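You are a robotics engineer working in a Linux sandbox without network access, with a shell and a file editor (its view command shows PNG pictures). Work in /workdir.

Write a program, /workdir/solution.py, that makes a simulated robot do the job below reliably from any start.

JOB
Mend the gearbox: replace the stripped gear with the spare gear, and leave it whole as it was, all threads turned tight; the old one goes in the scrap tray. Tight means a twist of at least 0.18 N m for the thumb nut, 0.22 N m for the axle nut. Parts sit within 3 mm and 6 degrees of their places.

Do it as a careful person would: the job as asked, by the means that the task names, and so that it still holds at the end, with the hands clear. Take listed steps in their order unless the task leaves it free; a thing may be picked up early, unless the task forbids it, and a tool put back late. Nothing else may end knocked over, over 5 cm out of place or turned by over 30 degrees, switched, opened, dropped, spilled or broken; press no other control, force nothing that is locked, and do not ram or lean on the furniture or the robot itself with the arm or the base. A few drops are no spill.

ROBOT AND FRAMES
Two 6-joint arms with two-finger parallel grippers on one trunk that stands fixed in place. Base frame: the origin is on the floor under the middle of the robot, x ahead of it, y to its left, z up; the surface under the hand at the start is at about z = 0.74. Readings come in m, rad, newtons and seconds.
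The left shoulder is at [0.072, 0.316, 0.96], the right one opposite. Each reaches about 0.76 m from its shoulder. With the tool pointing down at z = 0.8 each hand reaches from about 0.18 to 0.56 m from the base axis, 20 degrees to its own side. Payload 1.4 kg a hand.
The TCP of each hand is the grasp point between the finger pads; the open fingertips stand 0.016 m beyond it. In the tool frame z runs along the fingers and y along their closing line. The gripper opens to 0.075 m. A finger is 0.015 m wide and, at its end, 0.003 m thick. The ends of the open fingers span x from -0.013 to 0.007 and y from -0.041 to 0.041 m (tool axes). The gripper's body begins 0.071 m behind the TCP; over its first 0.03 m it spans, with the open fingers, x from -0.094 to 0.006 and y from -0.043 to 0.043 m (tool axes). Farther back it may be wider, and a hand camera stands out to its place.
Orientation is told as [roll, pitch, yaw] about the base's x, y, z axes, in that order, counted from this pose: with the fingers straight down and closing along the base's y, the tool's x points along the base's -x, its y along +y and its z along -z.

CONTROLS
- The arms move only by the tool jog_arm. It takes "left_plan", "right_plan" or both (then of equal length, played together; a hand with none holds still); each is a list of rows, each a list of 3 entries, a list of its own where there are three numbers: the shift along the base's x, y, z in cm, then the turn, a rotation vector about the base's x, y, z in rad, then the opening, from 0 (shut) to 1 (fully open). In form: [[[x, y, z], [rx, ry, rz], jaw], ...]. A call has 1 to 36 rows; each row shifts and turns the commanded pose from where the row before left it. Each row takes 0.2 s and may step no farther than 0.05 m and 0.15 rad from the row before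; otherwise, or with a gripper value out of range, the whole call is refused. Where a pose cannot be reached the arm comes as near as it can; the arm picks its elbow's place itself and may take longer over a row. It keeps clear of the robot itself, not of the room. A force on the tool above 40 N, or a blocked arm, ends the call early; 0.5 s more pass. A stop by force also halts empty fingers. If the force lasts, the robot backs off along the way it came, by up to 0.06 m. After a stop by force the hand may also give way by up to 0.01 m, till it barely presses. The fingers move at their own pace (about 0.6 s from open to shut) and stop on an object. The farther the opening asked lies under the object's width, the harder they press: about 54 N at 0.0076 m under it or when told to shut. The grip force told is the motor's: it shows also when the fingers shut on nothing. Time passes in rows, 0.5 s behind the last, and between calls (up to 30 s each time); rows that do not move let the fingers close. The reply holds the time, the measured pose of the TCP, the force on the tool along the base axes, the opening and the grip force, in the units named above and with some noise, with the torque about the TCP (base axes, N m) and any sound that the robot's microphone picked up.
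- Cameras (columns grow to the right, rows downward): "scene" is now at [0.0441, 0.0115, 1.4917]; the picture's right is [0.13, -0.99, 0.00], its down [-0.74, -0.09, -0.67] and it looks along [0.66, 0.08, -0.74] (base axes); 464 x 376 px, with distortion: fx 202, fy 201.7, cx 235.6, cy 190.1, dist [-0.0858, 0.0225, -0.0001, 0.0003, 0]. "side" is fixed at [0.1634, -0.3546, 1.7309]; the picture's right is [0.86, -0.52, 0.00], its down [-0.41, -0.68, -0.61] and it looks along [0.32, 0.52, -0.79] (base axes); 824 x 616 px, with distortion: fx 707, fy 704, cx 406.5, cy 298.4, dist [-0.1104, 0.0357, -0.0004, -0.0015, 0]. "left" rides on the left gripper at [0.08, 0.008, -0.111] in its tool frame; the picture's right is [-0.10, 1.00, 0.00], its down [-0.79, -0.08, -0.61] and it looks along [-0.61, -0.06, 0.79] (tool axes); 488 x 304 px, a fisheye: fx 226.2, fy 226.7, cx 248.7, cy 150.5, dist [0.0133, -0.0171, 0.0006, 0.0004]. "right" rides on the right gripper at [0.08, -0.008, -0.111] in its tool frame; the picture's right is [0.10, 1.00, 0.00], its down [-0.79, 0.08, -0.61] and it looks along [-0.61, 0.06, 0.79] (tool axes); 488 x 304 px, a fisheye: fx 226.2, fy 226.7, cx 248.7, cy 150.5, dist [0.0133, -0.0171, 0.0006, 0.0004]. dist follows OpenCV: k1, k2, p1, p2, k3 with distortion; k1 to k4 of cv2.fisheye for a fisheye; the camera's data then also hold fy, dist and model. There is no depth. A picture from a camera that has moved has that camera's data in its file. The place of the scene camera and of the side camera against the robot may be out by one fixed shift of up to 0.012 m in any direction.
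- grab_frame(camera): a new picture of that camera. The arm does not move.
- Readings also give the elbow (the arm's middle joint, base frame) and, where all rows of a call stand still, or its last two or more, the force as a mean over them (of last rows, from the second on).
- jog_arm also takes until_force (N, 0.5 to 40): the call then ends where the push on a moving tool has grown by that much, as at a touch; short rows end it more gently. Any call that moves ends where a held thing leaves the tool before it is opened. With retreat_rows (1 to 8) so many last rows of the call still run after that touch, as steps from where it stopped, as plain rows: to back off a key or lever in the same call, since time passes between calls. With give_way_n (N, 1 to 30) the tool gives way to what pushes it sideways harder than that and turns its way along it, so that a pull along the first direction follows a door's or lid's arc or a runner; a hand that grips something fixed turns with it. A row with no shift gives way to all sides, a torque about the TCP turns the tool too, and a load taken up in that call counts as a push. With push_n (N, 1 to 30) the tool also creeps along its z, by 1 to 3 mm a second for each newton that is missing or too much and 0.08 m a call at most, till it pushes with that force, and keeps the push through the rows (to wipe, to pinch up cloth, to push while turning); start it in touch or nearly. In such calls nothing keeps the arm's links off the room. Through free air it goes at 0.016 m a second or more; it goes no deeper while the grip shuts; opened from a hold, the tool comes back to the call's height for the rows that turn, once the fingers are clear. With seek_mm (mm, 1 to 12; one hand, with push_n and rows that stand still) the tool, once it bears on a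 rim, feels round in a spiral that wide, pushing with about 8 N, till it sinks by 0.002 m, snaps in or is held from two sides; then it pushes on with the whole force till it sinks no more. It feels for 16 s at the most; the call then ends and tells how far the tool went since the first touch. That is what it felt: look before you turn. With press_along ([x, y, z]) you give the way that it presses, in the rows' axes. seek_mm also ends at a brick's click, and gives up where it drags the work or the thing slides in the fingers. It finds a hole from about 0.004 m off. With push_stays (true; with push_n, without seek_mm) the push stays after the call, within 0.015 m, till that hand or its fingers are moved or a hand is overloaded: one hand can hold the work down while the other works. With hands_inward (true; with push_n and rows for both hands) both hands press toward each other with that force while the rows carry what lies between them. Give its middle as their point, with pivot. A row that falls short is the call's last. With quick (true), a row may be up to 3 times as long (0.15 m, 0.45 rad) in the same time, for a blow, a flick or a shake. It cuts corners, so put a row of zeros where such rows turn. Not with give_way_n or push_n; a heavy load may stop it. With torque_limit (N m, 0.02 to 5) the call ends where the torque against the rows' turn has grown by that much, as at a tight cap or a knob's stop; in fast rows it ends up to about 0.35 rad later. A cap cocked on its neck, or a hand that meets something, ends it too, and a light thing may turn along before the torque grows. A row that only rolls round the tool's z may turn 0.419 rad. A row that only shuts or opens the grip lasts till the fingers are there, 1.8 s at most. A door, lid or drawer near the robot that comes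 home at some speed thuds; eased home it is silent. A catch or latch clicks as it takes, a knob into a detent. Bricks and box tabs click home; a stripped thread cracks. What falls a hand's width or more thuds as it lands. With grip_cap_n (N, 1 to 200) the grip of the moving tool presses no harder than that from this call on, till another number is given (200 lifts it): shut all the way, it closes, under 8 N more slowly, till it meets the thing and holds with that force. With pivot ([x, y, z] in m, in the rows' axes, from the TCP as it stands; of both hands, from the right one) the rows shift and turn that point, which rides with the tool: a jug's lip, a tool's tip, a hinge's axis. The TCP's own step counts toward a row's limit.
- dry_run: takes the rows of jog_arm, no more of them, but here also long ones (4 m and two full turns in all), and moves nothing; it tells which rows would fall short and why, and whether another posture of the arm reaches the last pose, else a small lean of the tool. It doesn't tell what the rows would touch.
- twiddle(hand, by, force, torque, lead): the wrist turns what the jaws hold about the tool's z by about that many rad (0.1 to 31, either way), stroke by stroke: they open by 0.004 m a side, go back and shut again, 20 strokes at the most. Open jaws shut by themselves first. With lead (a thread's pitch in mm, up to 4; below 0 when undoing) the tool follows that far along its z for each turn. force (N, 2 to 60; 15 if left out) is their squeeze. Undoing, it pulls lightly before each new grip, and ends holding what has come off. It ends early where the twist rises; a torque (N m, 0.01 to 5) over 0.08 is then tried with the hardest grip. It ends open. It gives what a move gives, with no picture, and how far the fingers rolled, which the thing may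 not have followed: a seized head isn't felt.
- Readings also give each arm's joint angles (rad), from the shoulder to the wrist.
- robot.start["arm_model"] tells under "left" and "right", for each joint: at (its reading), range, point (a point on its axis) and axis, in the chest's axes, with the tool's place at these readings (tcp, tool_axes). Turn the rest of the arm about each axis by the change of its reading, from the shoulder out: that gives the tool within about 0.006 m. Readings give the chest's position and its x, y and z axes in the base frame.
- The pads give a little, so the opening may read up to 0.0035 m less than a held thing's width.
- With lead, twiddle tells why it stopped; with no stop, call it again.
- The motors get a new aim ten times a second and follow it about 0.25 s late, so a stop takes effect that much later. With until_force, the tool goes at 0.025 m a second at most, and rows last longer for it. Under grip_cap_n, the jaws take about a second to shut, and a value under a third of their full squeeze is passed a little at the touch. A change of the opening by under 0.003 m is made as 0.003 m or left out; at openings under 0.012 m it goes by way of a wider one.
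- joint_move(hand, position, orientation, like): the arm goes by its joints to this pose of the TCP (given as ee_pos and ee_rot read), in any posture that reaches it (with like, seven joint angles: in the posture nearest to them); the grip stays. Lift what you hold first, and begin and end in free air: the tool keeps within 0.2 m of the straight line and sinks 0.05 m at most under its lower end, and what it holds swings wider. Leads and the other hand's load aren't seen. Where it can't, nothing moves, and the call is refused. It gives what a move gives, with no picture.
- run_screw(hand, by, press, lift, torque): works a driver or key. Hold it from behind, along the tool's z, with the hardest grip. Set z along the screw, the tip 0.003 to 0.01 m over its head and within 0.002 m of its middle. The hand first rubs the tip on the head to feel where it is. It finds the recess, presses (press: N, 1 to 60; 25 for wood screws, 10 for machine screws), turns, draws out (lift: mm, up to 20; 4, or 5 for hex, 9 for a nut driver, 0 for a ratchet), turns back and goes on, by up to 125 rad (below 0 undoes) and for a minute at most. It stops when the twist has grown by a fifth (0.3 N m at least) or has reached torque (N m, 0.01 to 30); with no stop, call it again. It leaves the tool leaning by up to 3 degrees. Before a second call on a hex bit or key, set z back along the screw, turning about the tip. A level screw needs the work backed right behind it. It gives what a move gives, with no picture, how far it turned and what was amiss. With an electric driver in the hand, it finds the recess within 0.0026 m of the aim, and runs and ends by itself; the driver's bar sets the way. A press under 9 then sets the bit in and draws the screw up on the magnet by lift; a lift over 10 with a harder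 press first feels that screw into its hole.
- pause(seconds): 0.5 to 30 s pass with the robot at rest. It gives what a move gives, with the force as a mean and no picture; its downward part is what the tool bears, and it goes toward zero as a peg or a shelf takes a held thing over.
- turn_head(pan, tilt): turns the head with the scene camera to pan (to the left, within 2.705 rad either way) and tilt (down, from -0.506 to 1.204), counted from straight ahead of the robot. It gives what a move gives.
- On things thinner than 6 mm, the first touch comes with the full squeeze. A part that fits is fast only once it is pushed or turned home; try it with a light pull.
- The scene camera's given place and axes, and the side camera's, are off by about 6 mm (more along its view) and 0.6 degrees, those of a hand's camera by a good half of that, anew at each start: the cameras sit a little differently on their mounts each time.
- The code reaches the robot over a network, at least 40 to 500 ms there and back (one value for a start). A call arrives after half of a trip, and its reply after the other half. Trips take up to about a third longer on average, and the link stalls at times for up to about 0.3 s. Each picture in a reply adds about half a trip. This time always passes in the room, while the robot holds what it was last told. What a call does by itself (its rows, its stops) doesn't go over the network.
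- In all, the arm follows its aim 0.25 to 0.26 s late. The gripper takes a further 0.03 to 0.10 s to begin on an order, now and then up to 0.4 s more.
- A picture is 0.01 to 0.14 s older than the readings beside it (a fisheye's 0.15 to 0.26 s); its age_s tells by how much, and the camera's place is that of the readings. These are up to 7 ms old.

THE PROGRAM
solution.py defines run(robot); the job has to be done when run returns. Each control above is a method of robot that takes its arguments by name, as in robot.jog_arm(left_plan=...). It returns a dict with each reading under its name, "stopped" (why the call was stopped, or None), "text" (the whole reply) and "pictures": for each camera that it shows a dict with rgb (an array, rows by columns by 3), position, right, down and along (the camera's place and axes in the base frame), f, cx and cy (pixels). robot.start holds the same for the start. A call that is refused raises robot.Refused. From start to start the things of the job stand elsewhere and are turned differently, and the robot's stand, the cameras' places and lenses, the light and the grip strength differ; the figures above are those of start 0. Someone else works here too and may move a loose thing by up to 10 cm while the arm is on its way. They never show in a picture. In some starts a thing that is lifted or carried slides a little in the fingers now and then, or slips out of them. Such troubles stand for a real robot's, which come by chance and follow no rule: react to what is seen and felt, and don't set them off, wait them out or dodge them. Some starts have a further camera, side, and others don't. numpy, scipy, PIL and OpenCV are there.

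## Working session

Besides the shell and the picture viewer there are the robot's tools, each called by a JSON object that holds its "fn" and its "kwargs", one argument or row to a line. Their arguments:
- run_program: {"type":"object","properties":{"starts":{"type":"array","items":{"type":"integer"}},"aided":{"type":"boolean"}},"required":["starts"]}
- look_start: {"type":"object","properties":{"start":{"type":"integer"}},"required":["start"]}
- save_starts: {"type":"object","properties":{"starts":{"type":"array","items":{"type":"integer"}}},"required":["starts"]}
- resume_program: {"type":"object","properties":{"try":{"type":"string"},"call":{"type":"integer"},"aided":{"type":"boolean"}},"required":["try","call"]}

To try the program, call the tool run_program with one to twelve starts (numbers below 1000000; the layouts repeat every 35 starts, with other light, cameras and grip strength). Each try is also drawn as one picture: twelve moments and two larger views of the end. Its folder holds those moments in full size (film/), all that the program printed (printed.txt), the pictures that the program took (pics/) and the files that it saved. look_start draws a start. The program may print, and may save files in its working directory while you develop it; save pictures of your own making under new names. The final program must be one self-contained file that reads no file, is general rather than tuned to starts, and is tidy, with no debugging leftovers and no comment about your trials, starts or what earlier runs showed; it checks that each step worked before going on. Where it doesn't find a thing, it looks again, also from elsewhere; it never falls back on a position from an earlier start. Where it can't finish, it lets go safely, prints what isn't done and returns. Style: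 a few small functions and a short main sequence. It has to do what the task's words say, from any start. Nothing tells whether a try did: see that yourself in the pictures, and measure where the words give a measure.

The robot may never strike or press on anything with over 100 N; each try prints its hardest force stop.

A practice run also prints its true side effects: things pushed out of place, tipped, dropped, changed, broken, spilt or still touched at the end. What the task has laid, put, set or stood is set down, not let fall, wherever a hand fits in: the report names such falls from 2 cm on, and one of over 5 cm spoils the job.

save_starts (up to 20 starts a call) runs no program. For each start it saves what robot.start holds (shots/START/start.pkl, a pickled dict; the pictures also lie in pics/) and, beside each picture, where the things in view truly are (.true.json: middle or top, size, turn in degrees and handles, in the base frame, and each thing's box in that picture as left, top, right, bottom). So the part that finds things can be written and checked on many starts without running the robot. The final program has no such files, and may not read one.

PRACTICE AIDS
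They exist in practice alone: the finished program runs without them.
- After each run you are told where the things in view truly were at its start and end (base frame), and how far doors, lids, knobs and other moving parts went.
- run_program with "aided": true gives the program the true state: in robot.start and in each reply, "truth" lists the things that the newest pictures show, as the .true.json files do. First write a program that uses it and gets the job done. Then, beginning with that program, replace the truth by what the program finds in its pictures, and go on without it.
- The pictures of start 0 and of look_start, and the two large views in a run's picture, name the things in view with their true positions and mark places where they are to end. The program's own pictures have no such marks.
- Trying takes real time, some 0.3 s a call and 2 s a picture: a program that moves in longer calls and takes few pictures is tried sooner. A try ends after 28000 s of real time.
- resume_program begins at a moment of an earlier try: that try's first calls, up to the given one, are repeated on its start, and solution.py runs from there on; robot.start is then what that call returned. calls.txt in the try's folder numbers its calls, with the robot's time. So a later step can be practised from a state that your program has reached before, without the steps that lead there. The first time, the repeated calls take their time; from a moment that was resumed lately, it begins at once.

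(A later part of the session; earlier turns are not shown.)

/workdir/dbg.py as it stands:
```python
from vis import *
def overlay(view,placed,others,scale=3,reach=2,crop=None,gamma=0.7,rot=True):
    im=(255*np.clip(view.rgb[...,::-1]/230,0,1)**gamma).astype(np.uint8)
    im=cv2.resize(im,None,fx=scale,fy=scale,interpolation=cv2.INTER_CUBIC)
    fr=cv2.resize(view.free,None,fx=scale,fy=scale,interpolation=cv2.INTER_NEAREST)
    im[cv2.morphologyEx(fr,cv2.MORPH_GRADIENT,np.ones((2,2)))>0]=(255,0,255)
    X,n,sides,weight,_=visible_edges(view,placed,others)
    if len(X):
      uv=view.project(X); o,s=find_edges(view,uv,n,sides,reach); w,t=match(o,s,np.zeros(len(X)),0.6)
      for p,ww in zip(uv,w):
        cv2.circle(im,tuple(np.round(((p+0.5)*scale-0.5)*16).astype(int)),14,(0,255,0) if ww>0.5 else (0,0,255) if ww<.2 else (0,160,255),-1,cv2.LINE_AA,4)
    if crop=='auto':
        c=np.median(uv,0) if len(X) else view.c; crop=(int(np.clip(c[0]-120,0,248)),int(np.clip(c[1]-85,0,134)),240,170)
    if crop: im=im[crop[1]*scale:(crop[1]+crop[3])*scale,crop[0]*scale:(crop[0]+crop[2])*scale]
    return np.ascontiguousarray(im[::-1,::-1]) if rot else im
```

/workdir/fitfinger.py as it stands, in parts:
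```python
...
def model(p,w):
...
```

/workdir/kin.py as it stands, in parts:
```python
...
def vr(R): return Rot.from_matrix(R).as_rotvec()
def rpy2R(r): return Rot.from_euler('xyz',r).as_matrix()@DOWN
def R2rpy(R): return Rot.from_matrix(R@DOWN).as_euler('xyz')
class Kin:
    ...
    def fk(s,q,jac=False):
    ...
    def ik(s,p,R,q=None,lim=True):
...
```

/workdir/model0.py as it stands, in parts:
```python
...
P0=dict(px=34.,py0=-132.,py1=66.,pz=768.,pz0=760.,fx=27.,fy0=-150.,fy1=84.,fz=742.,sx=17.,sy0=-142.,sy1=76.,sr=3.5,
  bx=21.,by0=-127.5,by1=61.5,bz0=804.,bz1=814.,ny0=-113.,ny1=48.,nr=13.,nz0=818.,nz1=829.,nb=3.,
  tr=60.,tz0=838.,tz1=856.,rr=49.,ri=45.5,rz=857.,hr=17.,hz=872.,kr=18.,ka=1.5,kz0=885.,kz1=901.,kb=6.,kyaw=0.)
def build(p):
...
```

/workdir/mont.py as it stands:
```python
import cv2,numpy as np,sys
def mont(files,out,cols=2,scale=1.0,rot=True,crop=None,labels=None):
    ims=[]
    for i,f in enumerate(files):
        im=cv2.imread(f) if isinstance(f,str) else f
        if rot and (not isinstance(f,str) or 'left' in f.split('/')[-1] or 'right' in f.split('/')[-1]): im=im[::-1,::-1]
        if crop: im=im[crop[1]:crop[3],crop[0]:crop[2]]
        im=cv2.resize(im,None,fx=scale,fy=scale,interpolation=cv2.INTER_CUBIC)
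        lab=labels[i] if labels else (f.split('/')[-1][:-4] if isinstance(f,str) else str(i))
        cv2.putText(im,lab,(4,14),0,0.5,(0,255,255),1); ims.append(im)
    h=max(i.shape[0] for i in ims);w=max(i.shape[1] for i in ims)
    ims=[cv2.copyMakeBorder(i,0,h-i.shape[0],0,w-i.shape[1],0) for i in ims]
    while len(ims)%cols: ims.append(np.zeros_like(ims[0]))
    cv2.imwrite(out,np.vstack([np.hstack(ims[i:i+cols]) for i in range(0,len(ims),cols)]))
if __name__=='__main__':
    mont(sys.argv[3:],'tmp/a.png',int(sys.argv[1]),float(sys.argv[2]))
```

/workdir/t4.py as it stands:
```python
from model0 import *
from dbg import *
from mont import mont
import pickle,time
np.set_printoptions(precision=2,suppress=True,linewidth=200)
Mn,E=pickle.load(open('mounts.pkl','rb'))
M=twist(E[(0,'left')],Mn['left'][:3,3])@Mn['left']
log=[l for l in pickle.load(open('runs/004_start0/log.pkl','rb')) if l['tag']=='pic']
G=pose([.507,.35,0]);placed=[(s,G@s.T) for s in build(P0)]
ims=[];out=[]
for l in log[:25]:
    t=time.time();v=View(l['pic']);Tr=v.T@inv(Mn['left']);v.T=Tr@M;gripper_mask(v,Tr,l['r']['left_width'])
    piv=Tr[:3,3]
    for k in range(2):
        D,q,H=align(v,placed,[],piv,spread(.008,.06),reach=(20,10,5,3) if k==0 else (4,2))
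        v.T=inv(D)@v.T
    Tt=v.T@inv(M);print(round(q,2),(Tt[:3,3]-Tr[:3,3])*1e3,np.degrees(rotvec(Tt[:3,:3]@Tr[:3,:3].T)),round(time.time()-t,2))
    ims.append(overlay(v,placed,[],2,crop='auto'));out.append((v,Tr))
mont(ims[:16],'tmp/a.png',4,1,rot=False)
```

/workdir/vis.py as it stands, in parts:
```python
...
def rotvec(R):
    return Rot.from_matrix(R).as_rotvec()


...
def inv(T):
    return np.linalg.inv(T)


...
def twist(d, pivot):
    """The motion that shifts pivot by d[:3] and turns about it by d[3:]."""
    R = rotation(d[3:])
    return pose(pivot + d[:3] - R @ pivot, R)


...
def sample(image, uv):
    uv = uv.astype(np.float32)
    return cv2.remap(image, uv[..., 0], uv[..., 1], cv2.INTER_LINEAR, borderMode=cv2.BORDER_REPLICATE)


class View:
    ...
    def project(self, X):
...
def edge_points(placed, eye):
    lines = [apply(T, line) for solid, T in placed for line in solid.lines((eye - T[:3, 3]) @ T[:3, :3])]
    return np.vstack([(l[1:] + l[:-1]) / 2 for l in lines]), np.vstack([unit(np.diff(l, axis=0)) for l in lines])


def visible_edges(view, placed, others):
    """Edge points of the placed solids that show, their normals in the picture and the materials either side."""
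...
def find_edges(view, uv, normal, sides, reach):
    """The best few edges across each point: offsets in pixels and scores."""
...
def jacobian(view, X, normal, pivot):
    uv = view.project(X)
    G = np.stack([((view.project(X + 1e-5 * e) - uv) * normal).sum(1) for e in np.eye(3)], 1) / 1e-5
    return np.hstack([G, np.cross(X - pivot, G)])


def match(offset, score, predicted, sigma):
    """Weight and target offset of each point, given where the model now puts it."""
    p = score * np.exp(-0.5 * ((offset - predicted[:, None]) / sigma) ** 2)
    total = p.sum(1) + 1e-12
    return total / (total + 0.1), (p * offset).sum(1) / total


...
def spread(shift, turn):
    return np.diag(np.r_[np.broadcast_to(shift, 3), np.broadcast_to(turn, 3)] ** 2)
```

View /workdir/tmp/a.png

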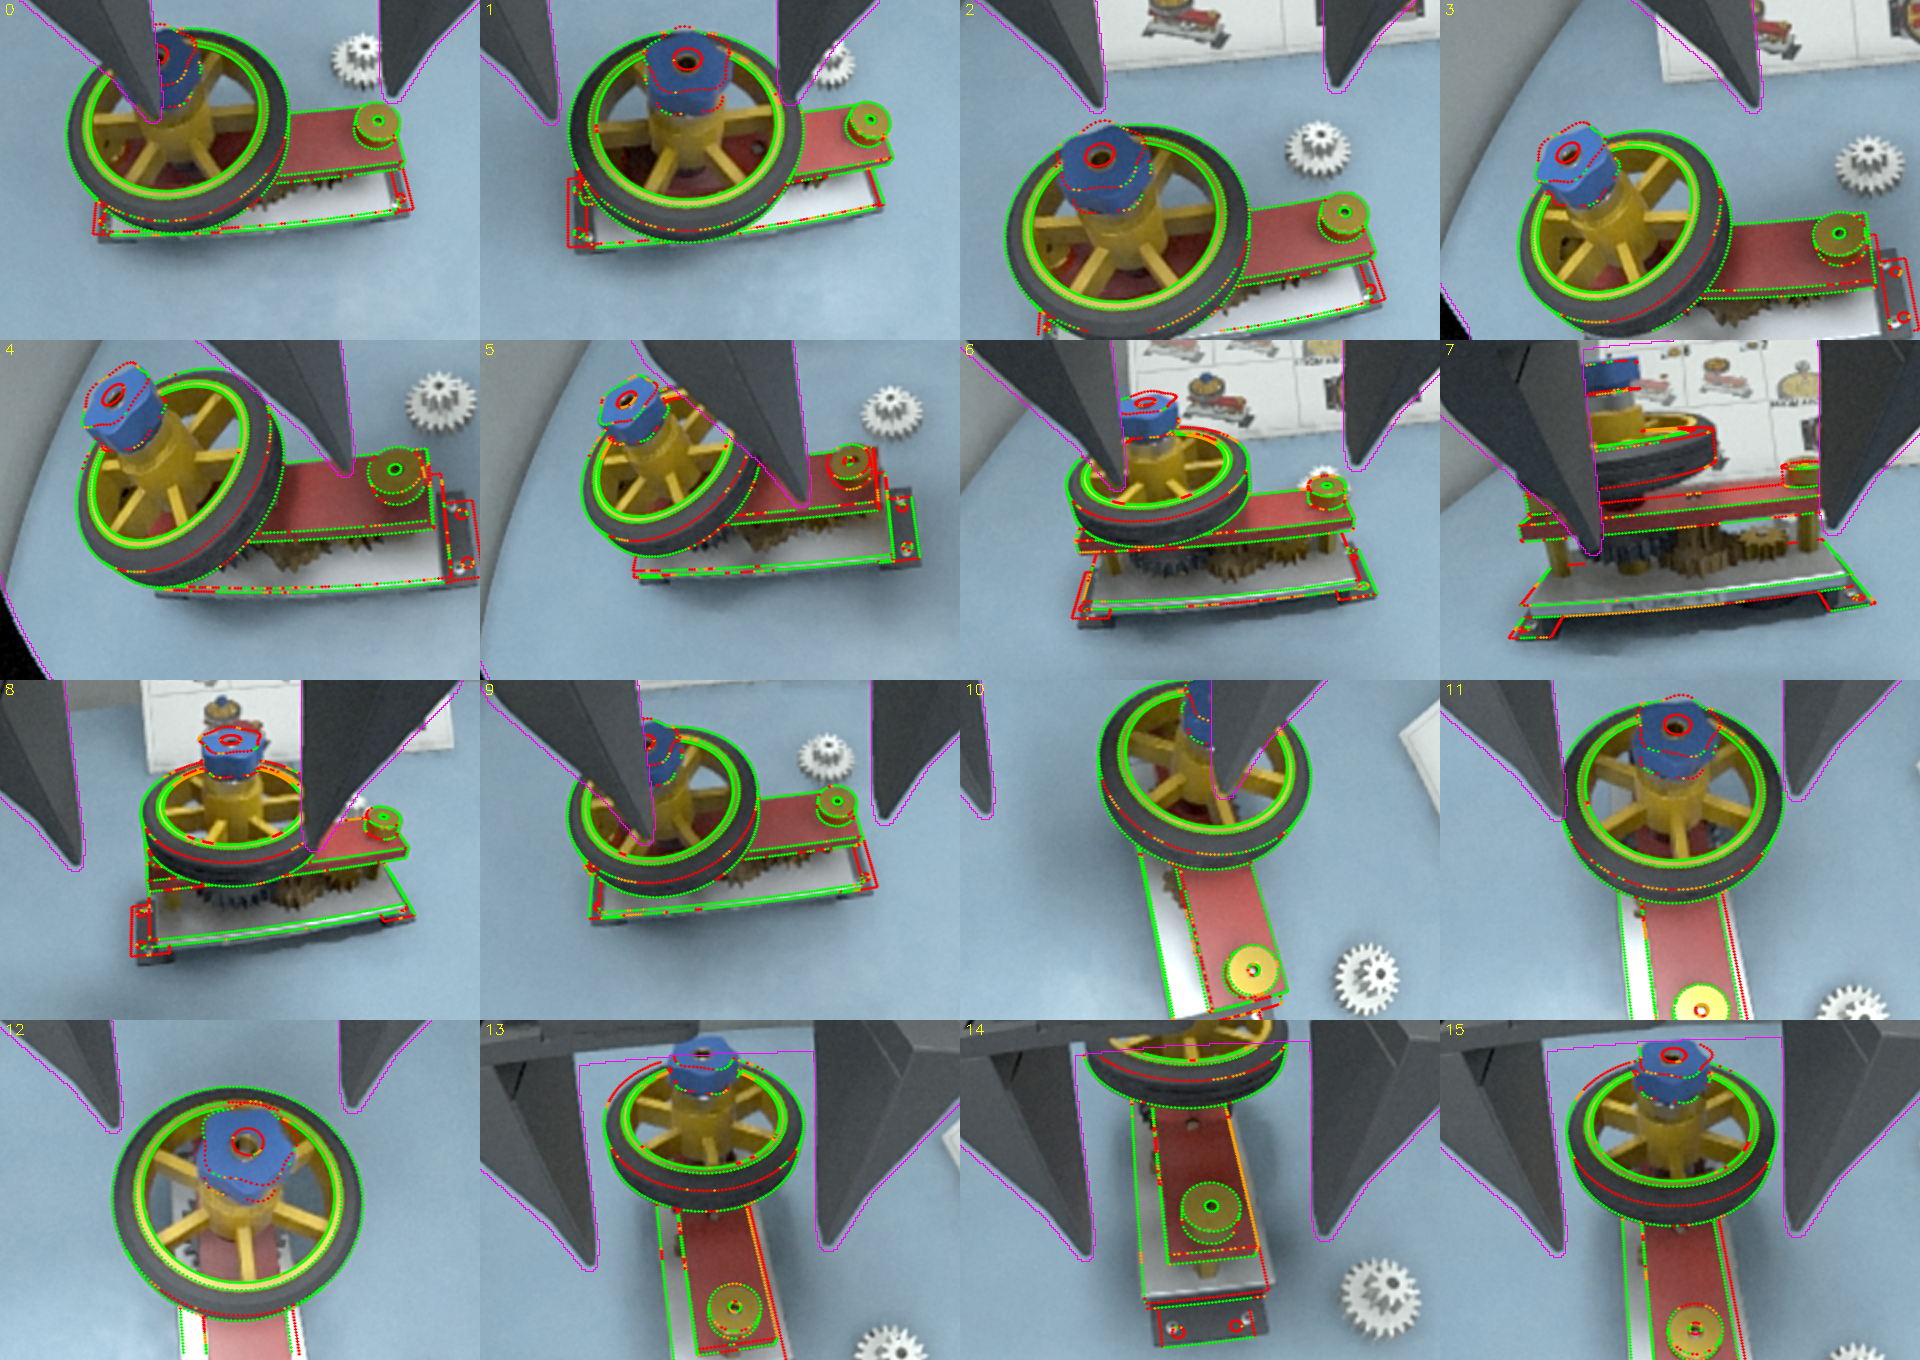

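```bash
cd /workdir; cat > shapefit.py <<'E'
import vis
from vis import *
def shapefit(items,P,fixed=(),reaches=(6,5,4,3,3,2,2),sig=3.0,verbose=True,camspread=None):
    """items: list of (view, fn) with fn(params)->(placed, others). Updates view.T and returns params."""
    P=dict(P);P0=dict(P);names=[k for k in P if k not in fixed];n=len(names)
    for reach in reaches:
        blocks=[]
        for v,fn in items:
            placed,others=fn(P);eye=v.T[:3,3]
            rec=[];vis.COUNTS=lambda k:(rec.append(k),k)[1]
            X,nr,sides,weight,idx=visible_edges(v,placed,others)
            if len(X)<8: vis.COUNTS=None;continue
            uv=v.project(X);o,s=find_edges(v,uv,nr,sides,reach)
            Jp=np.zeros((len(X),n))
            for j,k in enumerate(names):
                Q=dict(P);Q[k]+=0.01;it=iter(rec);vis.COUNTS=lambda k:next(it)
                X2=edge_points(fn(Q)[0],eye)[0][idx];Jp[:,j]=((v.project(X2)-uv)*nr).sum(1)/0.01
            vis.COUNTS=None
            piv=X.mean(0);blocks.append((v,piv,Jp,jacobian(v,X,nr,piv),o,s,weight))
        dp=np.zeros(n);dc=[np.zeros(6) for b in blocks];pr=np.linalg.inv(spread(.01,.05) if camspread is None else camspread)
        dev=np.array([P[k]-P0[k] for k in names])
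        for sigma in np.repeat(np.geomspace(reach/2,0.6,5),3):
            H=np.eye(n)/sig**2;g=-dev/sig**2;keep=[];rs=[]
            for (v,piv,Jp,Jc,o,s,weight),c in zip(blocks,dc):
                pred=Jp@dp+Jc@c;w,t=match(o,s,pred,sigma);rs.append(((w*weight).sum()/weight.sum(),np.sqrt((w*(t-pred)**2).sum()/w.sum())));w=w*weight/(sigma**2+1)
                Hc=np.linalg.inv((Jc.T*w)@Jc+pr);B=(Jc.T*w)@Jp;gc=(Jc.T*w)@t
                H+=(Jp.T*w)@Jp-B.T@Hc@B;g+=(Jp.T*w)@t-B.T@Hc@gc;keep.append((Hc,B,gc))
            dp=np.linalg.solve(H,g);dc=[Hc@(gc-B@dp) for Hc,B,gc in keep]
        for k,x in zip(names,dp):P[k]+=x
        for b,c in zip(blocks,dc): b[0].T=inv(twist(c,b[1]))@b[0].T
        if verbose: print(reach,np.mean(rs,0).round(3))
    sd=np.sqrt(np.diag(np.linalg.inv(H)))
    if verbose: print(', '.join(f'{k}={P[k]:.2f}({e:.2f})' for k,e in zip(names,sd)))
    return P
E
cat >> t4.py <<'E'
from shapefit import shapefit
P1=dict(P0,bx=18.5,fy0=-147.,fy1=81.,sy0=-139.,sy1=73.,px=33.,fx=28.)
def fn(P):
    P=dict(P,fy1=-66-P['fy0']+P['c']*2,sy1=-66-P['sy0']+P['c']*2,py1=-66-P['py0']+P['c']*2)
    return [(s,G@s.T) for s in build(P)],[]
P1['c']=0.
P=shapefit([(v,fn) for v,Tr in out[:24]],P1,fixed=('bz1','fy1','sy1','py1','ny0'))
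placed=fn(P)[0]
for v,Tr in out[:24]:
    Tt=v.T@inv(M);print((Tt[:3,3]-Tr[:3,3])*1e3,np.degrees(rotvec(Tt[:3,:3]@Tr[:3,:3].T)))
mont([overlay(out[i][0],placed,[],3,crop='auto') for i in (4,6,7,13,14,19)],'tmp/a.png',3,0.9,rot=False)
E
python3 t4.py | tail -33
```

```text
0.66 [-5.5  -6.24 10.78] [ 2.32  0.15 -0.57] 0.14
6 [0.77 0.29]
5 [0.78 0.3 ]
4 [0.78 0.3 ]
3 [0.78 0.3 ]
3 [0.78 0.3 ]
2 [0.78 0.3 ]
2 [0.78 0.3 ]
px=37.04(0.06), py0=-126.59(0.14), pz=768.06(0.20), pz0=768.05(0.20), fx=34.42(0.14), fy0=-146.73(0.19), fz=742.01(0.29), sx=21.94(0.17), sy0=-136.35(0.22), sr=3.67(0.12), bx=20.91(0.06), by0=-126.93(0.14), by1=61.50(0.25), bz0=804.62(0.20), ny1=47.71(0.36), nr=13.11(0.07), nz0=818.50(0.30), nz1=828.95(0.21), nb=3.19(0.15), tr=59.90(0.06), tz0=840.90(0.23), tz1=856.24(0.19), rr=48.98(0.06), ri=44.81(0.05), rz=860.31(0.19), hr=17.00(3.00), hz=872.00(3.00), kr=18.01(0.06), ka=1.68(0.08), kz0=887.75(0.29), kz1=900.71(0.23), kb=5.98(0.13), kyaw=-6.28(0.17), c=0.39(0.13)
[0.44 1.4  1.02] [ 1.29 -1.65 -0.89]
[0.48 0.41 1.14] [ 1.54 -1.43 -0.99]
[-0.73  0.82  2.06] [ 1.49 -0.93 -0.78]
[-1.19 -0.29  2.91] [ 1.28 -1.32 -1.  ]
[0.52 1.65 1.14] [ 1.28 -1.95 -1.31]
[ 0.27  2.25 -0.03] [ 1.28 -2.26 -1.43]
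[-1.95  0.88  2.55] [ 1.63 -1.42 -0.48]
[-1.06 -0.86  3.37] [ 1.82 -1.41  0.08]
[-1.27  0.71  2.31] [ 1.78 -1.36 -0.51]
[0.08 1.08 0.66] [ 1.25 -2.09 -1.42]
[-1.41 -0.72  1.4 ] [ 1.29 -0.45 -1.37]
[-0.9   0.75  1.9 ] [ 1.14 -0.98 -1.12]
[-1.02  1.28  1.26] [ 1.58 -0.78 -0.82]
[-1.65 -0.17  1.38] [ 1.31 -0.86 -1.27]
[-1.12  0.79  1.98] [ 1.23 -0.98 -1.04]
[-0.1  -0.88  1.36] [ 1.21 -0.93 -1.  ]
[-0.28 -0.28  1.39] [ 1.43 -1.07 -1.1 ]
[-0.55  1.91 -0.06] [ 1.29 -1.49 -1.03]
[1.05 0.74 1.91] [ 1.06 -1.59 -0.79]
[ 0.27 -2.31  2.17] [ 1.14 -1.15 -1.06]
[-0.13  0.11  1.91] [ 1.05 -0.99 -0.84]
[ 0.44 -1.45  2.32] [ 0.87 -1.27 -1.22]
[ 0.78 -1.64  2.  ] [ 0.88 -1.12 -1.1 ]
[-1.    0.17  0.75] [ 1.28 -1.73 -1.63]
```

View /workdir/tmp/a.png

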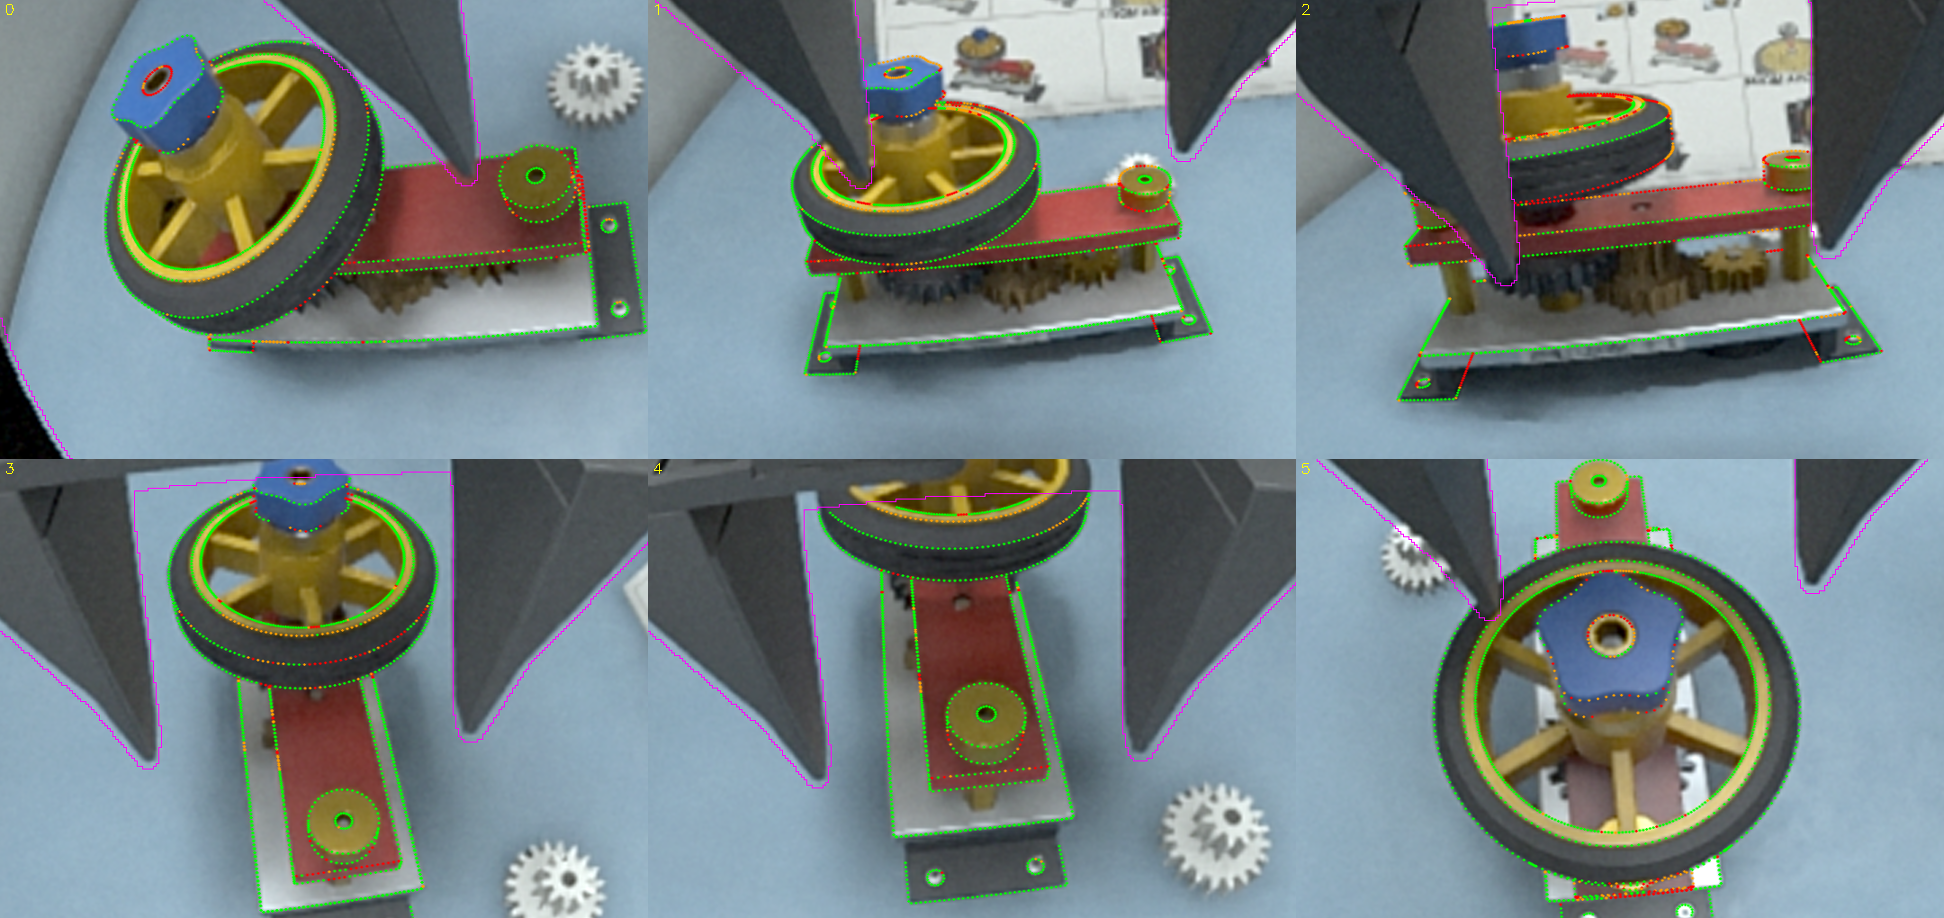

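```bash
cd /workdir
cat > solution.py <<'E'
import numpy as np, time, pickle, sys
sys.path.insert(0,'/workdir')
from kin import *
def run(robot):
    s=robot.start; k=Kin(s,'left'); log=[]; rng=np.random.default_rng(1)
    st={}
    def meas(r):
        st['r']=r; st['q']=k.ik(np.array(r['left_ee_pos']),rpy2R(r['left_ee_rot']),np.array(r['left_joint angles'])[J],lim=False)[0]
    def jm(p,R):
        st['p']=np.array(p,float);st['R']=R
        meas(robot.joint_move(hand='left',position=list(p),orientation=list(R2rpy(R))))
    def play(qs,tag):
        rows=[]
        for q in qs:
            p,R=k.fk(q); rows.append([list((p-st['p'])*100),list(vr(R@st['R'].T)),1.0]); st['p'],st['R']=p,R
        q0=st['q'];t0=st['r']['time_s'];meas(robot.jog_arm(left_plan=rows))
        log.append(dict(tag=tag,q0=q0,qs=np.array(qs),q=st['q'],r=st['r'],dt=st['r']['time_s']-t0))
    robot.jog_arm(left_plan=[[[0,0,3],[0,0,0],1]]*3)
    jm([0.40,0.25,0.96],rpy2R([0,0,0.8]))
    jm([0.48,0.25,0.94],rpy2R([0,0,1.57]))
    home=k.ik(st['p'],st['R'],st['q'])[0]
    b=np.array([7,25,17,26,16,17])/1e3
    for mode,lo,hi in (('tri',0.8,2.6),('trap',0.7,2.0),('hold',0.5,1.7),('ramp',1.5,3.)):
        for i in range(45):
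            q=st['q'].copy(); sg=np.where(rng.random(6)<0.5+np.clip((home-q)/0.05,-.5,.5),1,-1); A=sg*b*rng.uniform(lo,hi,6)
            if mode=='tri': play([q+A,q],mode)
            if mode=='trap': play([q+A,q+A,q],mode)
            if mode=='hold': play([q+A]*6,mode)
            if mode=='ramp': play([q+sg*b+(A-sg*b)*f for f in (0.25,.5,.75,1,1,1,1)],mode)
            play([st['q']],'relax')
    pickle.dump(log,open('log.pkl','wb'))
E
```

```text
(no output)
```

{"fn": "run_program", "kwargs": {
  "starts": [0,7],
  "aided": true
}}

```text
start 0: the program crashed; ended at 15 s after 14 calls; force stops 0; side effects: none; picture: runs/005_start0/film.png
truly, at the start (base frame, m): spare gear middle [0.614, 0.213, 0.754], turned -5.0 degrees; output gear middle [0.507, 0.35, 0.827], turned -90.0 degrees; drive wheel middle [0.507, 0.35, 0.854], turned -90.0 degrees; bearing bridge middle [0.507, 0.317, 0.809], turned -90.0 degrees; spacer middle [0.507, 0.35, 0.877], turned -90.0 degrees; thumb nut middle [0.507, 0.398, 0.821], turned -90.0 degrees; thumb nut middle [0.507, 0.237, 0.821], turned -90.0 degrees; axle nut middle [0.507, 0.35, 0.891], turned -90.0 degrees; stripped gear middle [0.507, 0.307, 0.786], turned -90.0 degrees; scrap tray top [0.54, -0.203, 0.744], turned -88.0 degrees; scrap tray middle [0.54, -0.203, 0.754], turned -88.0 degrees
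truly, at the end (base frame, m): spare gear middle [0.614, 0.213, 0.754], turned -5.0 degrees; output gear middle [0.507, 0.35, 0.827], turned -90.0 degrees; drive wheel middle [0.507, 0.35, 0.854], turned -90.0 degrees; bearing bridge middle [0.507, 0.317, 0.809], turned -90.0 degrees; spacer middle [0.507, 0.35, 0.877], turned -90.0 degrees; thumb nut middle [0.507, 0.398, 0.821], turned -90.0 degrees; thumb nut middle [0.507, 0.237, 0.821], turned -90.0 degrees; axle nut middle [0.507, 0.35, 0.891], turned -90.0 degrees; stripped gear middle [0.507, 0.307, 0.786], turned -90.0 degrees; scrap tray top [0.54, -0.203, 0.744], turned -88.0 degrees; scrap tray middle [0.54, -0.203, 0.754], turned -88.0 degrees; leaflet middle [0.844, 0.204, 0.873], turned -92.0 degrees
Traceback (most recent call last):
  File "solution.py", line 26, in run
    if mode=='tri': play([q+A,q],mode)
                    ~~~~^^^^^^^^^^^^^^
  File "solution.py", line 16, in play
    q0=st['q'];t0=st['r']['time_s'];meas(robot.jog_arm(left_plan=rows))
                                         ~~~~~~~~~~~~~^^^^^^^^^^^^^^^^
Refused: row 1 steps farther than a row can; nothing moved

start 7: the program ran to its end; ended at 462 s after 363 calls; force stops 0; side effects: none; picture: runs/005_start7/film.png
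truly, at the start (base frame, m): spare gear middle [0.474, 0.105, 0.754], turned 133.0 degrees; output gear middle [0.457, 0.35, 0.827], turned -90.0 degrees; drive wheel middle [0.457, 0.35, 0.854], turned -90.0 degrees; bearing bridge middle [0.457, 0.317, 0.809], turned -90.0 degrees; spacer middle [0.457, 0.35, 0.877], turned -90.0 degrees; thumb nut middle [0.457, 0.237, 0.821], turned -90.0 degrees; axle nut middle [0.457, 0.35, 0.891], turned -90.0 degrees; stripped gear middle [0.457, 0.307, 0.786], turned -90.0 degrees; scrap tray top [0.662, 0.099, 0.744], turned -69.0 degrees
truly, at the end (base frame, m): spare gear middle [0.474, 0.105, 0.754], turned 133.0 degrees; output gear middle [0.457, 0.35, 0.827], turned -90.0 degrees; drive wheel middle [0.457, 0.35, 0.854], turned -90.0 degrees; bearing bridge middle [0.457, 0.317, 0.809], turned -90.0 degrees; spacer middle [0.457, 0.35, 0.877], turned -90.0 degrees; thumb nut middle [0.457, 0.237, 0.821], turned -90.0 degrees; axle nut middle [0.457, 0.35, 0.891], turned -90.0 degrees; stripped gear middle [0.457, 0.307, 0.786], turned -90.0 degrees; scrap tray top [0.662, 0.099, 0.744], turned -69.0 degrees; scrap tray middle [0.662, 0.099, 0.754], turned -69.0 degrees; leaflet middle [0.849, 0.18, 0.873], turned -90.0 degrees
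```

```bash
cd /workdir; cat > t5.py <<'E'
import pickle,numpy as np
np.set_printoptions(precision=1,suppress=True,linewidth=220)
log=pickle.load(open('runs/005_start7/log.pkl','rb'))
for mode in('tri','trap','hold','ramp'):
    L=[(l,log[i+1]) for i,l in enumerate(log) if l['tag']==mode]
    print(mode,'dt',np.mean([l['dt'] for l,_ in L]))
    for j in range(6):
        A=np.array([(l['qs'][-1 if mode=='ramp' else 0]-l['q0'])[j] for l,_ in L])*1e3
        D=np.array([(l['q']-l['q0'])[j] for l,_ in L])*1e3; C=np.array([(m['q']-l['q'])[j] for l,m in L])*1e3
        out=f' j{j}'
        for sg in(1,-1):
            m=(A*sg>0)&(D*sg>1.5)
            if m.sum()>3:
                c=np.polyfit(A[m]*sg,D[m]*sg,1);out+=f' | {sg:+d} n{m.sum()} gain {c[0]:.2f} thr {-c[1]/c[0]:.1f} sd {np.std(np.polyval(c,A[m]*sg)-D[m]*sg):.1f}'
        print(out,'creep',np.mean(C*np.sign(A)).round(1),np.std(C*np.sign(A)).round(1))
        if j in(1,2,3) and mode in('hold','tri'):
            o=np.argsort(A);print('   ',' '.join(f'{a:.0f}:{d:.1f}' for a,d in zip(A[o],D[o])))
E
python3 t5.py
```

```text
tri dt 1.124444444444445
 j0 | -1 n4 gain 0.21 thr -5.9 sd 1.6 creep 0.2 0.9
 j1 | +1 n10 gain 0.13 thr 6.4 sd 1.8 | -1 n8 gain 0.08 thr 12.6 sd 3.0 creep -0.1 0.9
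    -63:-2.6 -63:-11.6 -63:-1.7 -63:-1.5 -61:-2.0 -61:-0.6 -50:0.9 -49:-1.4 -48:0.4 -48:-0.2 -43:1.3 -43:2.2 -42:0.3 -41:1.2 -39:-1.3 -39:-0.2 -38:-0.3 -38:-2.5 -38:-0.6 -38:-1.8 -35:-1.7 -33:-0.7 -30:-0.1 -29:-0.2 -29:-0.4 -27:0.6 -24:-0.2 22:-1.6 24:-0.6 25:-0.2 26:1.3 28:0.5 31:-1.0 32:5.1 32:-0.2 32:3.0 37:0.1 40:2.3 43:5.5 46:3.3 49:7.1 51:3.4 56:9.8 57:6.3 60:6.3
 j2 | +1 n16 gain 0.30 thr 0.9 sd 4.7 | -1 n15 gain 0.41 thr 9.7 sd 5.3 creep -0.2 1.8
    -44:-13.6 -41:-25.5 -40:-8.1 -40:-1.0 -39:-13.4 -38:-3.0 -38:-6.3 -37:-16.7 -34:-7.5 -30:-15.9 -30:-1.2 -29:1.4 -28:-0.5 -27:-4.0 -26:0.1 -25:-1.3 -25:-2.0 -24:-3.4 -24:-1.0 -22:-8.5 -20:-0.6 -18:0.0 -18:-1.2 -16:-4.3 -15:0.7 -14:-2.4 18:2.2 22:2.8 23:14.4 23:-3.0 25:-2.1 25:5.6 27:4.8 30:15.2 30:3.7 30:8.5 31:13.8 33:4.4 34:13.2 35:11.6 36:19.3 36:8.0 38:4.4 39:-0.5 43:12.3
 j3 | +1 n20 gain 0.19 thr 5.0 sd 4.1 | -1 n16 gain 0.31 thr 24.3 sd 2.3 creep 0.6 1.6
    -67:-11.8 -67:-13.2 -66:-14.7 -62:-11.2 -61:-8.7 -60:-16.8 -56:-11.2 -51:-4.4 -50:-1.4 -50:-5.0 -49:-7.8 -47:-1.2 -45:-9.4 -44:1.1 -41:-4.2 -36:-3.7 -35:-2.6 -28:-1.9 -27:-1.8 -25:1.2 -23:0.2 -22:3.2 21:-0.5 22:5.1 31:0.2 32:1.5 33:1.7 34:5.7 36:5.8 37:2.3 39:1.3 40:14.8 44:3.1 45:16.4 46:7.4 54:11.8 54:9.4 55:7.8 56:9.1 57:1.7 57:7.9 59:8.5 60:13.7 62:7.7 65:15.8
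 j4 | +1 n10 gain 0.04 thr -30.1 sd 0.6 | -1 n9 gain 0.11 thr 11.0 sd 0.4 creep -0.5 0.8
 j5 | +1 n17 gain 0.06 thr -53.4 sd 4.3 | -1 n6 gain 0.36 thr 19.0 sd 1.7 creep 0.0 0.9
trap dt 1.3355555555555547
 j0 | +1 n5 gain -0.35 thr 20.6 sd 1.2 creep 0.1 0.6
 j1 | +1 n7 gain 1.03 thr 29.5 sd 6.5 | -1 n16 gain 0.36 thr 24.4 sd 3.0 creep -0.0 1.1
 j2 | +1 n6 gain -0.32 thr 67.4 sd 6.1 | -1 n13 gain 0.65 thr 13.2 sd 4.3 creep -0.6 2.0
 j3 | +1 n13 gain 0.34 thr 12.1 sd 3.3 | -1 n17 gain 0.41 thr 14.1 sd 4.0 creep 0.1 1.6
 j4 | +1 n11 gain 0.36 thr 18.1 sd 0.9 | -1 n7 gain 0.33 thr 13.1 sd 1.2 creep 0.1 0.8
 j5 | +1 n19 gain 0.41 thr 11.5 sd 1.6 | -1 n15 gain 0.62 thr 13.4 sd 2.0 creep 0.3 1.0
hold dt 1.9177777777777794
 j0 | +1 n16 gain 0.34 thr -2.7 sd 0.9 | -1 n18 gain 0.35 thr -4.0 sd 1.4 creep -1.6 1.1
 j1 | +1 n11 gain 0.86 thr 23.1 sd 3.2 | -1 n16 gain 0.33 thr 13.4 sd 3.5 creep -0.9 1.2
    -41:-10.9 -40:-8.1 -40:-4.7 -39:-18.5 -38:-4.5 -36:-6.7 -35:-0.1 -33:-9.7 -32:-1.3 -32:-2.2 -31:-8.2 -30:-2.8 -29:-2.9 -28:-1.3 -27:-6.3 -27:-2.2 -24:-3.2 -21:-2.6 -20:-0.7 -19:-1.1 -19:-1.0 -18:-0.7 -17:0.1 -15:-2.8 -15:1.4 -14:-0.6 -14:-0.0 -13:-0.7 -13:-0.3 -13:0.1 14:0.7 15:-0.3 21:2.4 26:2.0 26:2.6 27:1.1 32:6.8 33:1.2 33:1.7 33:5.7 35:9.9 37:13.7 40:20.4 41:16.8 41:14.3
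 j2 | +1 n8 gain -0.02 thr 311.0 sd 4.1 | -1 n17 gain 0.10 thr -28.2 sd 3.2 creep 0.3 2.3
    -28:-6.1 -28:-3.6 -27:-4.5 -27:-5.8 -27:-0.4 -26:-5.9 -26:-1.7 -25:-9.6 -24:-1.0 -23:3.1 -22:-5.1 -21:1.6 -21:-0.1 -19:-2.8 -19:1.1 -19:-0.1 -18:-5.1 -17:-1.2 -17:-2.6 -15:-14.9 -15:-2.4 -15:-3.1 -14:1.0 -13:-3.0 -13:1.9 -13:0.2 -11:-2.3 -11:3.8 -11:-1.4 -11:-1.7 -9:-1.5 9:-2.0 10:-0.3 13:-1.2 15:-0.5 16:2.0 16:10.4 18:2.1 19:5.8 19:0.5 19:11.9 22:13.2 23:-3.3 27:5.1 28:4.5
 j3 | +1 n29 gain 0.50 thr 10.3 sd 3.8 | -1 n12 gain 0.79 thr 15.4 sd 3.5 creep -2.5 2.1
    -44:-24.6 -41:-24.5 -40:-17.4 -38:-16.3 -38:-23.9 -37:-12.3 -36:-13.5 -34:-10.7 -32:-9.9 -30:-15.8 -21:-2.9 -17:-3.8 -16:-0.9 13:6.0 14:2.1 14:2.8 14:0.6 15:4.0 15:0.4 18:3.8 18:3.8 20:4.7 20:2.7 21:4.6 22:4.5 23:1.3 26:4.6 29:8.4 29:8.7 30:8.8 31:9.5 32:14.8 32:6.4 35:17.6 36:8.4 38:8.2 40:18.5 40:13.6 40:16.3 41:22.7 42:9.3 43:16.1 43:27.5 44:16.9 44:13.3
 j4 | +1 n19 gain 0.24 thr 3.2 sd 1.0 | -1 n15 gain 0.33 thr 7.9 sd 1.8 creep -1.8 0.9
 j5 | +1 n15 gain 0.61 thr 10.7 sd 2.4 | -1 n16 gain 0.63 thr 6.7 sd 3.4 creep -0.8 0.9
ramp dt 2.1199999999999957
 j0 | +1 n24 gain 0.96 thr 7.5 sd 1.9 | -1 n21 gain 0.95 thr 6.1 sd 1.4 creep -1.3 0.7
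 j1 | +1 n21 gain 1.04 thr 27.3 sd 2.6 | -1 n24 gain 1.02 thr 31.4 sd 3.8 creep -1.0 1.2
 j2 | +1 n15 gain 1.24 thr 15.5 sd 6.5 | -1 n30 gain 0.65 thr 14.8 sd 5.4 creep 0.2 3.1
 j3 | +1 n22 gain 0.90 thr 19.1 sd 4.4 | -1 n23 gain 0.99 thr 18.4 sd 4.8 creep -2.1 2.3
 j4 | +1 n27 gain 0.93 thr 20.0 sd 1.7 | -1 n18 gain 0.90 thr 16.0 sd 1.5 creep -2.3 1.3
 j5 | +1 n26 gain 1.00 thr 17.9 sd 2.0 | -1 n19 gain 0.89 thr 8.6 sd 2.6 creep -1.1 0.9
```

```bash
cd /workdir; cat > t5.py <<'E'
import pickle,numpy as np
from kin import *
np.set_printoptions(precision=1,suppress=True,linewidth=220)
log=pickle.load(open('runs/005_start7/log.pkl','rb'))
k=Kin(pickle.load(open('shots/7/start.pkl','rb')),'left')
E=[]
def fuse(r):
    q=np.array(r['left_joint angles'])[J];p,R,Jm=k.fk(q,True);e=np.r_[r['left_ee_pos']-p,vr(rpy2R(r['left_ee_rot'])@R.T)];E.append(e)
    W=np.diag([1e4]*3+[1e3]*3)**2
    return q+np.linalg.solve(Jm.T@W@Jm+np.eye(6)*1e6,Jm.T@W@e)
for l in log:l['q']=fuse(l['r'])
print(np.mean(E,0)*1e3,np.std(E,0)*1e3)
for i in range(1,len(log)):log[i]['q0']=log[i-1]['q']
for mode in('tri','trap','hold','ramp'):
    L=[(l,log[i+1]) for i,l in enumerate(log) if l['tag']==mode]
    print(mode)
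    for j in range(6):
        A=np.array([(l['qs'][-1 if mode=='ramp' else 0]-l['q0'])[j] for l,_ in L])*1e3
        D=np.array([(l['q']-l['q0'])[j] for l,_ in L])*1e3; C=np.array([(m['q']-l['q'])[j] for l,m in L])*1e3
        out=f' j{j}'
        for sg in(1,-1):
            m=(A*sg>0)&(D*sg>1.5)
            if m.sum()>3:
                c=np.polyfit(A[m]*sg,D[m]*sg,1);out+=f' | {sg:+d} n{m.sum()} gain {c[0]:.2f} thr {-c[1]/c[0]:.1f} sd {np.std(np.polyval(c,A[m]*sg)-D[m]*sg):.1f}'
        print(out,'creep',np.mean(C*np.sign(A)).round(1),np.std(C*np.sign(A)).round(1))
        if j in(1,2,3) and mode in('hold',):
            o=np.argsort(A);print('   ',' '.join(f'{a:.0f}:{d:.1f}' for a,d in zip(A[o],D[o])))
# force vs lag
A=[];B=[]
for l in log:
    _,_,Jm=k.fk(l['q'],True);tau=Jm.T@np.r_[l['r']['left_wrist_force'],l['r']['left_torque']];A.append(l['qs'][-1]-l['q']);B.append(tau)
A=np.array(A);B=np.array(B);np.set_printoptions(precision=3)
for j in range(6):
    c=np.polyfit(A[:,j],B[:,j],1);print(j,c,np.std(np.polyval(c,A[:,j])-B[:,j]))
E
python3 t5.py
```

```text
[-0.1 -0.1 -0.1 -0.   0.2 -0.2] [0.2 0.3 0.3 0.7 1.1 1.1]
tri
 j0 | -1 n4 gain 0.24 thr -3.0 sd 1.5 creep 0.2 0.8
 j1 | +1 n10 gain 0.15 thr 14.3 sd 2.2 creep -0.1 0.4
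 j2 | +1 n13 gain 0.17 thr -26.8 sd 4.6 | -1 n14 gain 0.48 thr 12.1 sd 4.8 creep -0.2 1.5
 j3 | +1 n18 gain 0.20 thr 3.5 sd 3.6 | -1 n15 gain 0.36 thr 30.6 sd 2.7 creep 0.4 1.0
 j4 | +1 n7 gain 0.06 thr -9.1 sd 0.7 | -1 n7 gain 0.16 thr 18.9 sd 0.5 creep -0.4 0.6
 j5 | +1 n18 gain 0.14 thr -4.6 sd 4.3 | -1 n5 gain 0.58 thr 26.4 sd 0.3 creep -0.0 0.7
trap
 j0 | +1 n6 gain -0.37 thr 20.1 sd 1.2 creep 0.1 0.6
 j1 | +1 n8 gain 1.07 thr 29.9 sd 6.4 | -1 n15 gain 0.30 thr 21.3 sd 3.1 creep 0.0 0.3
 j2 | +1 n6 gain 0.02 thr -764.0 sd 6.1 | -1 n10 gain 0.57 thr 11.5 sd 5.6 creep -0.5 1.1
 j3 | +1 n11 gain 0.42 thr 18.9 sd 3.0 | -1 n16 gain 0.39 thr 13.1 sd 4.2 creep 0.3 0.8
 j4 | +1 n13 gain 0.42 thr 20.2 sd 0.9 | -1 n6 gain 0.36 thr 15.2 sd 1.4 creep -0.0 0.6
 j5 | +1 n19 gain 0.43 thr 12.3 sd 1.5 | -1 n16 gain 0.60 thr 12.6 sd 1.8 creep 0.2 0.6
hold
 j0 | +1 n18 gain 0.37 thr -1.3 sd 0.9 | -1 n18 gain 0.38 thr -2.7 sd 1.5 creep -1.6 1.1
 j1 | +1 n11 gain 0.86 thr 23.2 sd 2.9 | -1 n17 gain 0.36 thr 16.8 sd 3.7 creep -0.8 0.6
    -42:-10.8 -40:-4.3 -40:-8.2 -39:-18.0 -38:-2.5 -37:-8.4 -36:-1.6 -33:-2.9 -33:-0.9 -33:-9.2 -31:-2.6 -30:-8.8 -29:-2.4 -29:-1.9 -28:-7.2 -26:-1.0 -24:-1.7 -21:-1.6 -21:-0.8 -20:-1.3 -19:-0.1 -19:-1.9 -18:-0.5 -16:-0.3 -16:-1.5 -15:-0.6 -15:-0.8 -13:-0.6 -13:-0.4 -13:-0.6 14:-0.2 14:-0.2 20:1.7 26:1.4 26:1.8 27:2.3 31:5.3 32:2.2 33:5.9 33:0.8 35:9.9 38:14.3 40:19.9 40:13.5 41:16.7
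 j2 | +1 n6 gain -0.58 thr 38.4 sd 3.8 | -1 n17 gain 0.11 thr -19.5 sd 3.0 creep 0.4 1.7
    -29:-3.4 -28:-4.2 -28:-9.2 -27:-0.4 -27:-4.4 -26:-4.5 -26:-2.5 -24:-0.9 -23:-10.8 -22:-1.1 -21:2.3 -21:-3.3 -21:0.6 -19:-3.2 -18:-1.3 -18:-4.3 -18:1.4 -17:-2.0 -16:-3.3 -14:-12.4 -14:-1.9 -13:-0.0 -13:-2.0 -13:0.9 -13:2.7 -12:3.2 -11:1.5 -11:-1.7 -10:-2.4 -9:-0.9 -9:-0.8 9:-1.7 10:-0.2 13:-0.5 14:0.2 15:10.1 16:-0.5 17:0.5 20:-0.2 21:14.9 21:7.0 24:14.4 26:-0.5 27:4.5 29:3.0
 j3 | +1 n29 gain 0.53 thr 11.3 sd 4.1 | -1 n12 gain 0.81 thr 16.3 sd 3.3 creep -2.3 1.6
    -46:-25.5 -42:-25.9 -41:-18.0 -38:-23.1 -38:-16.8 -37:-12.0 -35:-12.4 -33:-10.7 -32:-10.8 -32:-15.6 -21:-2.6 -17:-0.8 -16:-2.3 12:4.0 13:1.5 13:2.6 13:3.3 14:3.0 15:1.3 18:2.2 18:4.3 19:2.5 21:3.6 21:3.7 21:1.2 22:2.4 24:3.2 28:9.7 28:6.3 29:8.5 31:11.7 31:5.3 31:13.7 34:17.2 37:8.7 38:7.2 40:13.4 40:22.1 41:8.0 41:19.3 41:18.9 42:28.8 43:15.8 43:13.9 44:16.3
 j4 | +1 n18 gain 0.26 thr 4.6 sd 1.0 | -1 n16 gain 0.31 thr 8.3 sd 1.8 creep -1.7 0.9
 j5 | +1 n16 gain 0.64 thr 11.4 sd 2.1 | -1 n17 gain 0.70 thr 8.4 sd 3.3 creep -0.9 0.7
ramp
 j0 | +1 n24 gain 0.92 thr 7.2 sd 1.9 | -1 n21 gain 0.94 thr 6.0 sd 1.4 creep -1.3 0.7
 j1 | +1 n21 gain 1.03 thr 26.4 sd 2.8 | -1 n24 gain 1.01 thr 31.7 sd 3.7 creep -1.1 0.7
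 j2 | +1 n15 gain 1.28 thr 17.0 sd 6.4 | -1 n30 gain 0.70 thr 15.8 sd 5.5 creep 0.1 2.4
 j3 | +1 n22 gain 0.90 thr 18.7 sd 4.1 | -1 n23 gain 1.00 thr 19.5 sd 4.8 creep -1.7 1.7
 j4 | +1 n27 gain 0.94 thr 20.1 sd 1.6 | -1 n18 gain 0.89 thr 15.7 sd 1.4 creep -2.4 1.0
 j5 | +1 n26 gain 1.02 thr 18.4 sd 1.8 | -1 n19 gain 0.87 thr 7.9 sd 2.5 creep -1.0 0.6
0 [-18.492  -0.001] 0.2429750666101149
1 [1.243 0.049] 0.34466183809966305
2 [-30.504  -0.059] 0.48758605737425736
3 [ 2.108 -0.032] 0.4266176774673373
4 [-3.073  0.006] 0.10224381435293294
5 [-2.86   0.009] 0.08053623558401886
```

```bash
cd /workdir
cat > t6.py <<'E'
from vis import *
from mont import mont
import pickle
xs=np.arange(1.05,0.05,-0.005);ys=np.arange(0.85,-0.55,-0.005)
X=np.stack(np.broadcast_arrays(xs[:,None],ys[None],0.74),-1)
ims=[]
for s in range(35):
    d=pickle.load(open(f'shots/{s}/start.pkl','rb'));v=View(d['pictures']['scene'])
    im=np.clip(sample(v.rgb,v.project(X))[...,::-1],0,255).astype(np.uint8).copy()
    for x in(0.2,0.4,0.6): cv2.line(im,(0,int((1.05-x)/.005)),(280,int((1.05-x)/.005)),(0,255,0),1)
    for y in(0,0.3,0.6): cv2.line(im,(int((.85-y)/.005),0),(int((.85-y)/.005),200),(0,255,0),1)
    ims.append(im)
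mont(ims,'tmp/a.png',7,1,rot=False)
E
python3 t6.py
```

```text
(no output)
```

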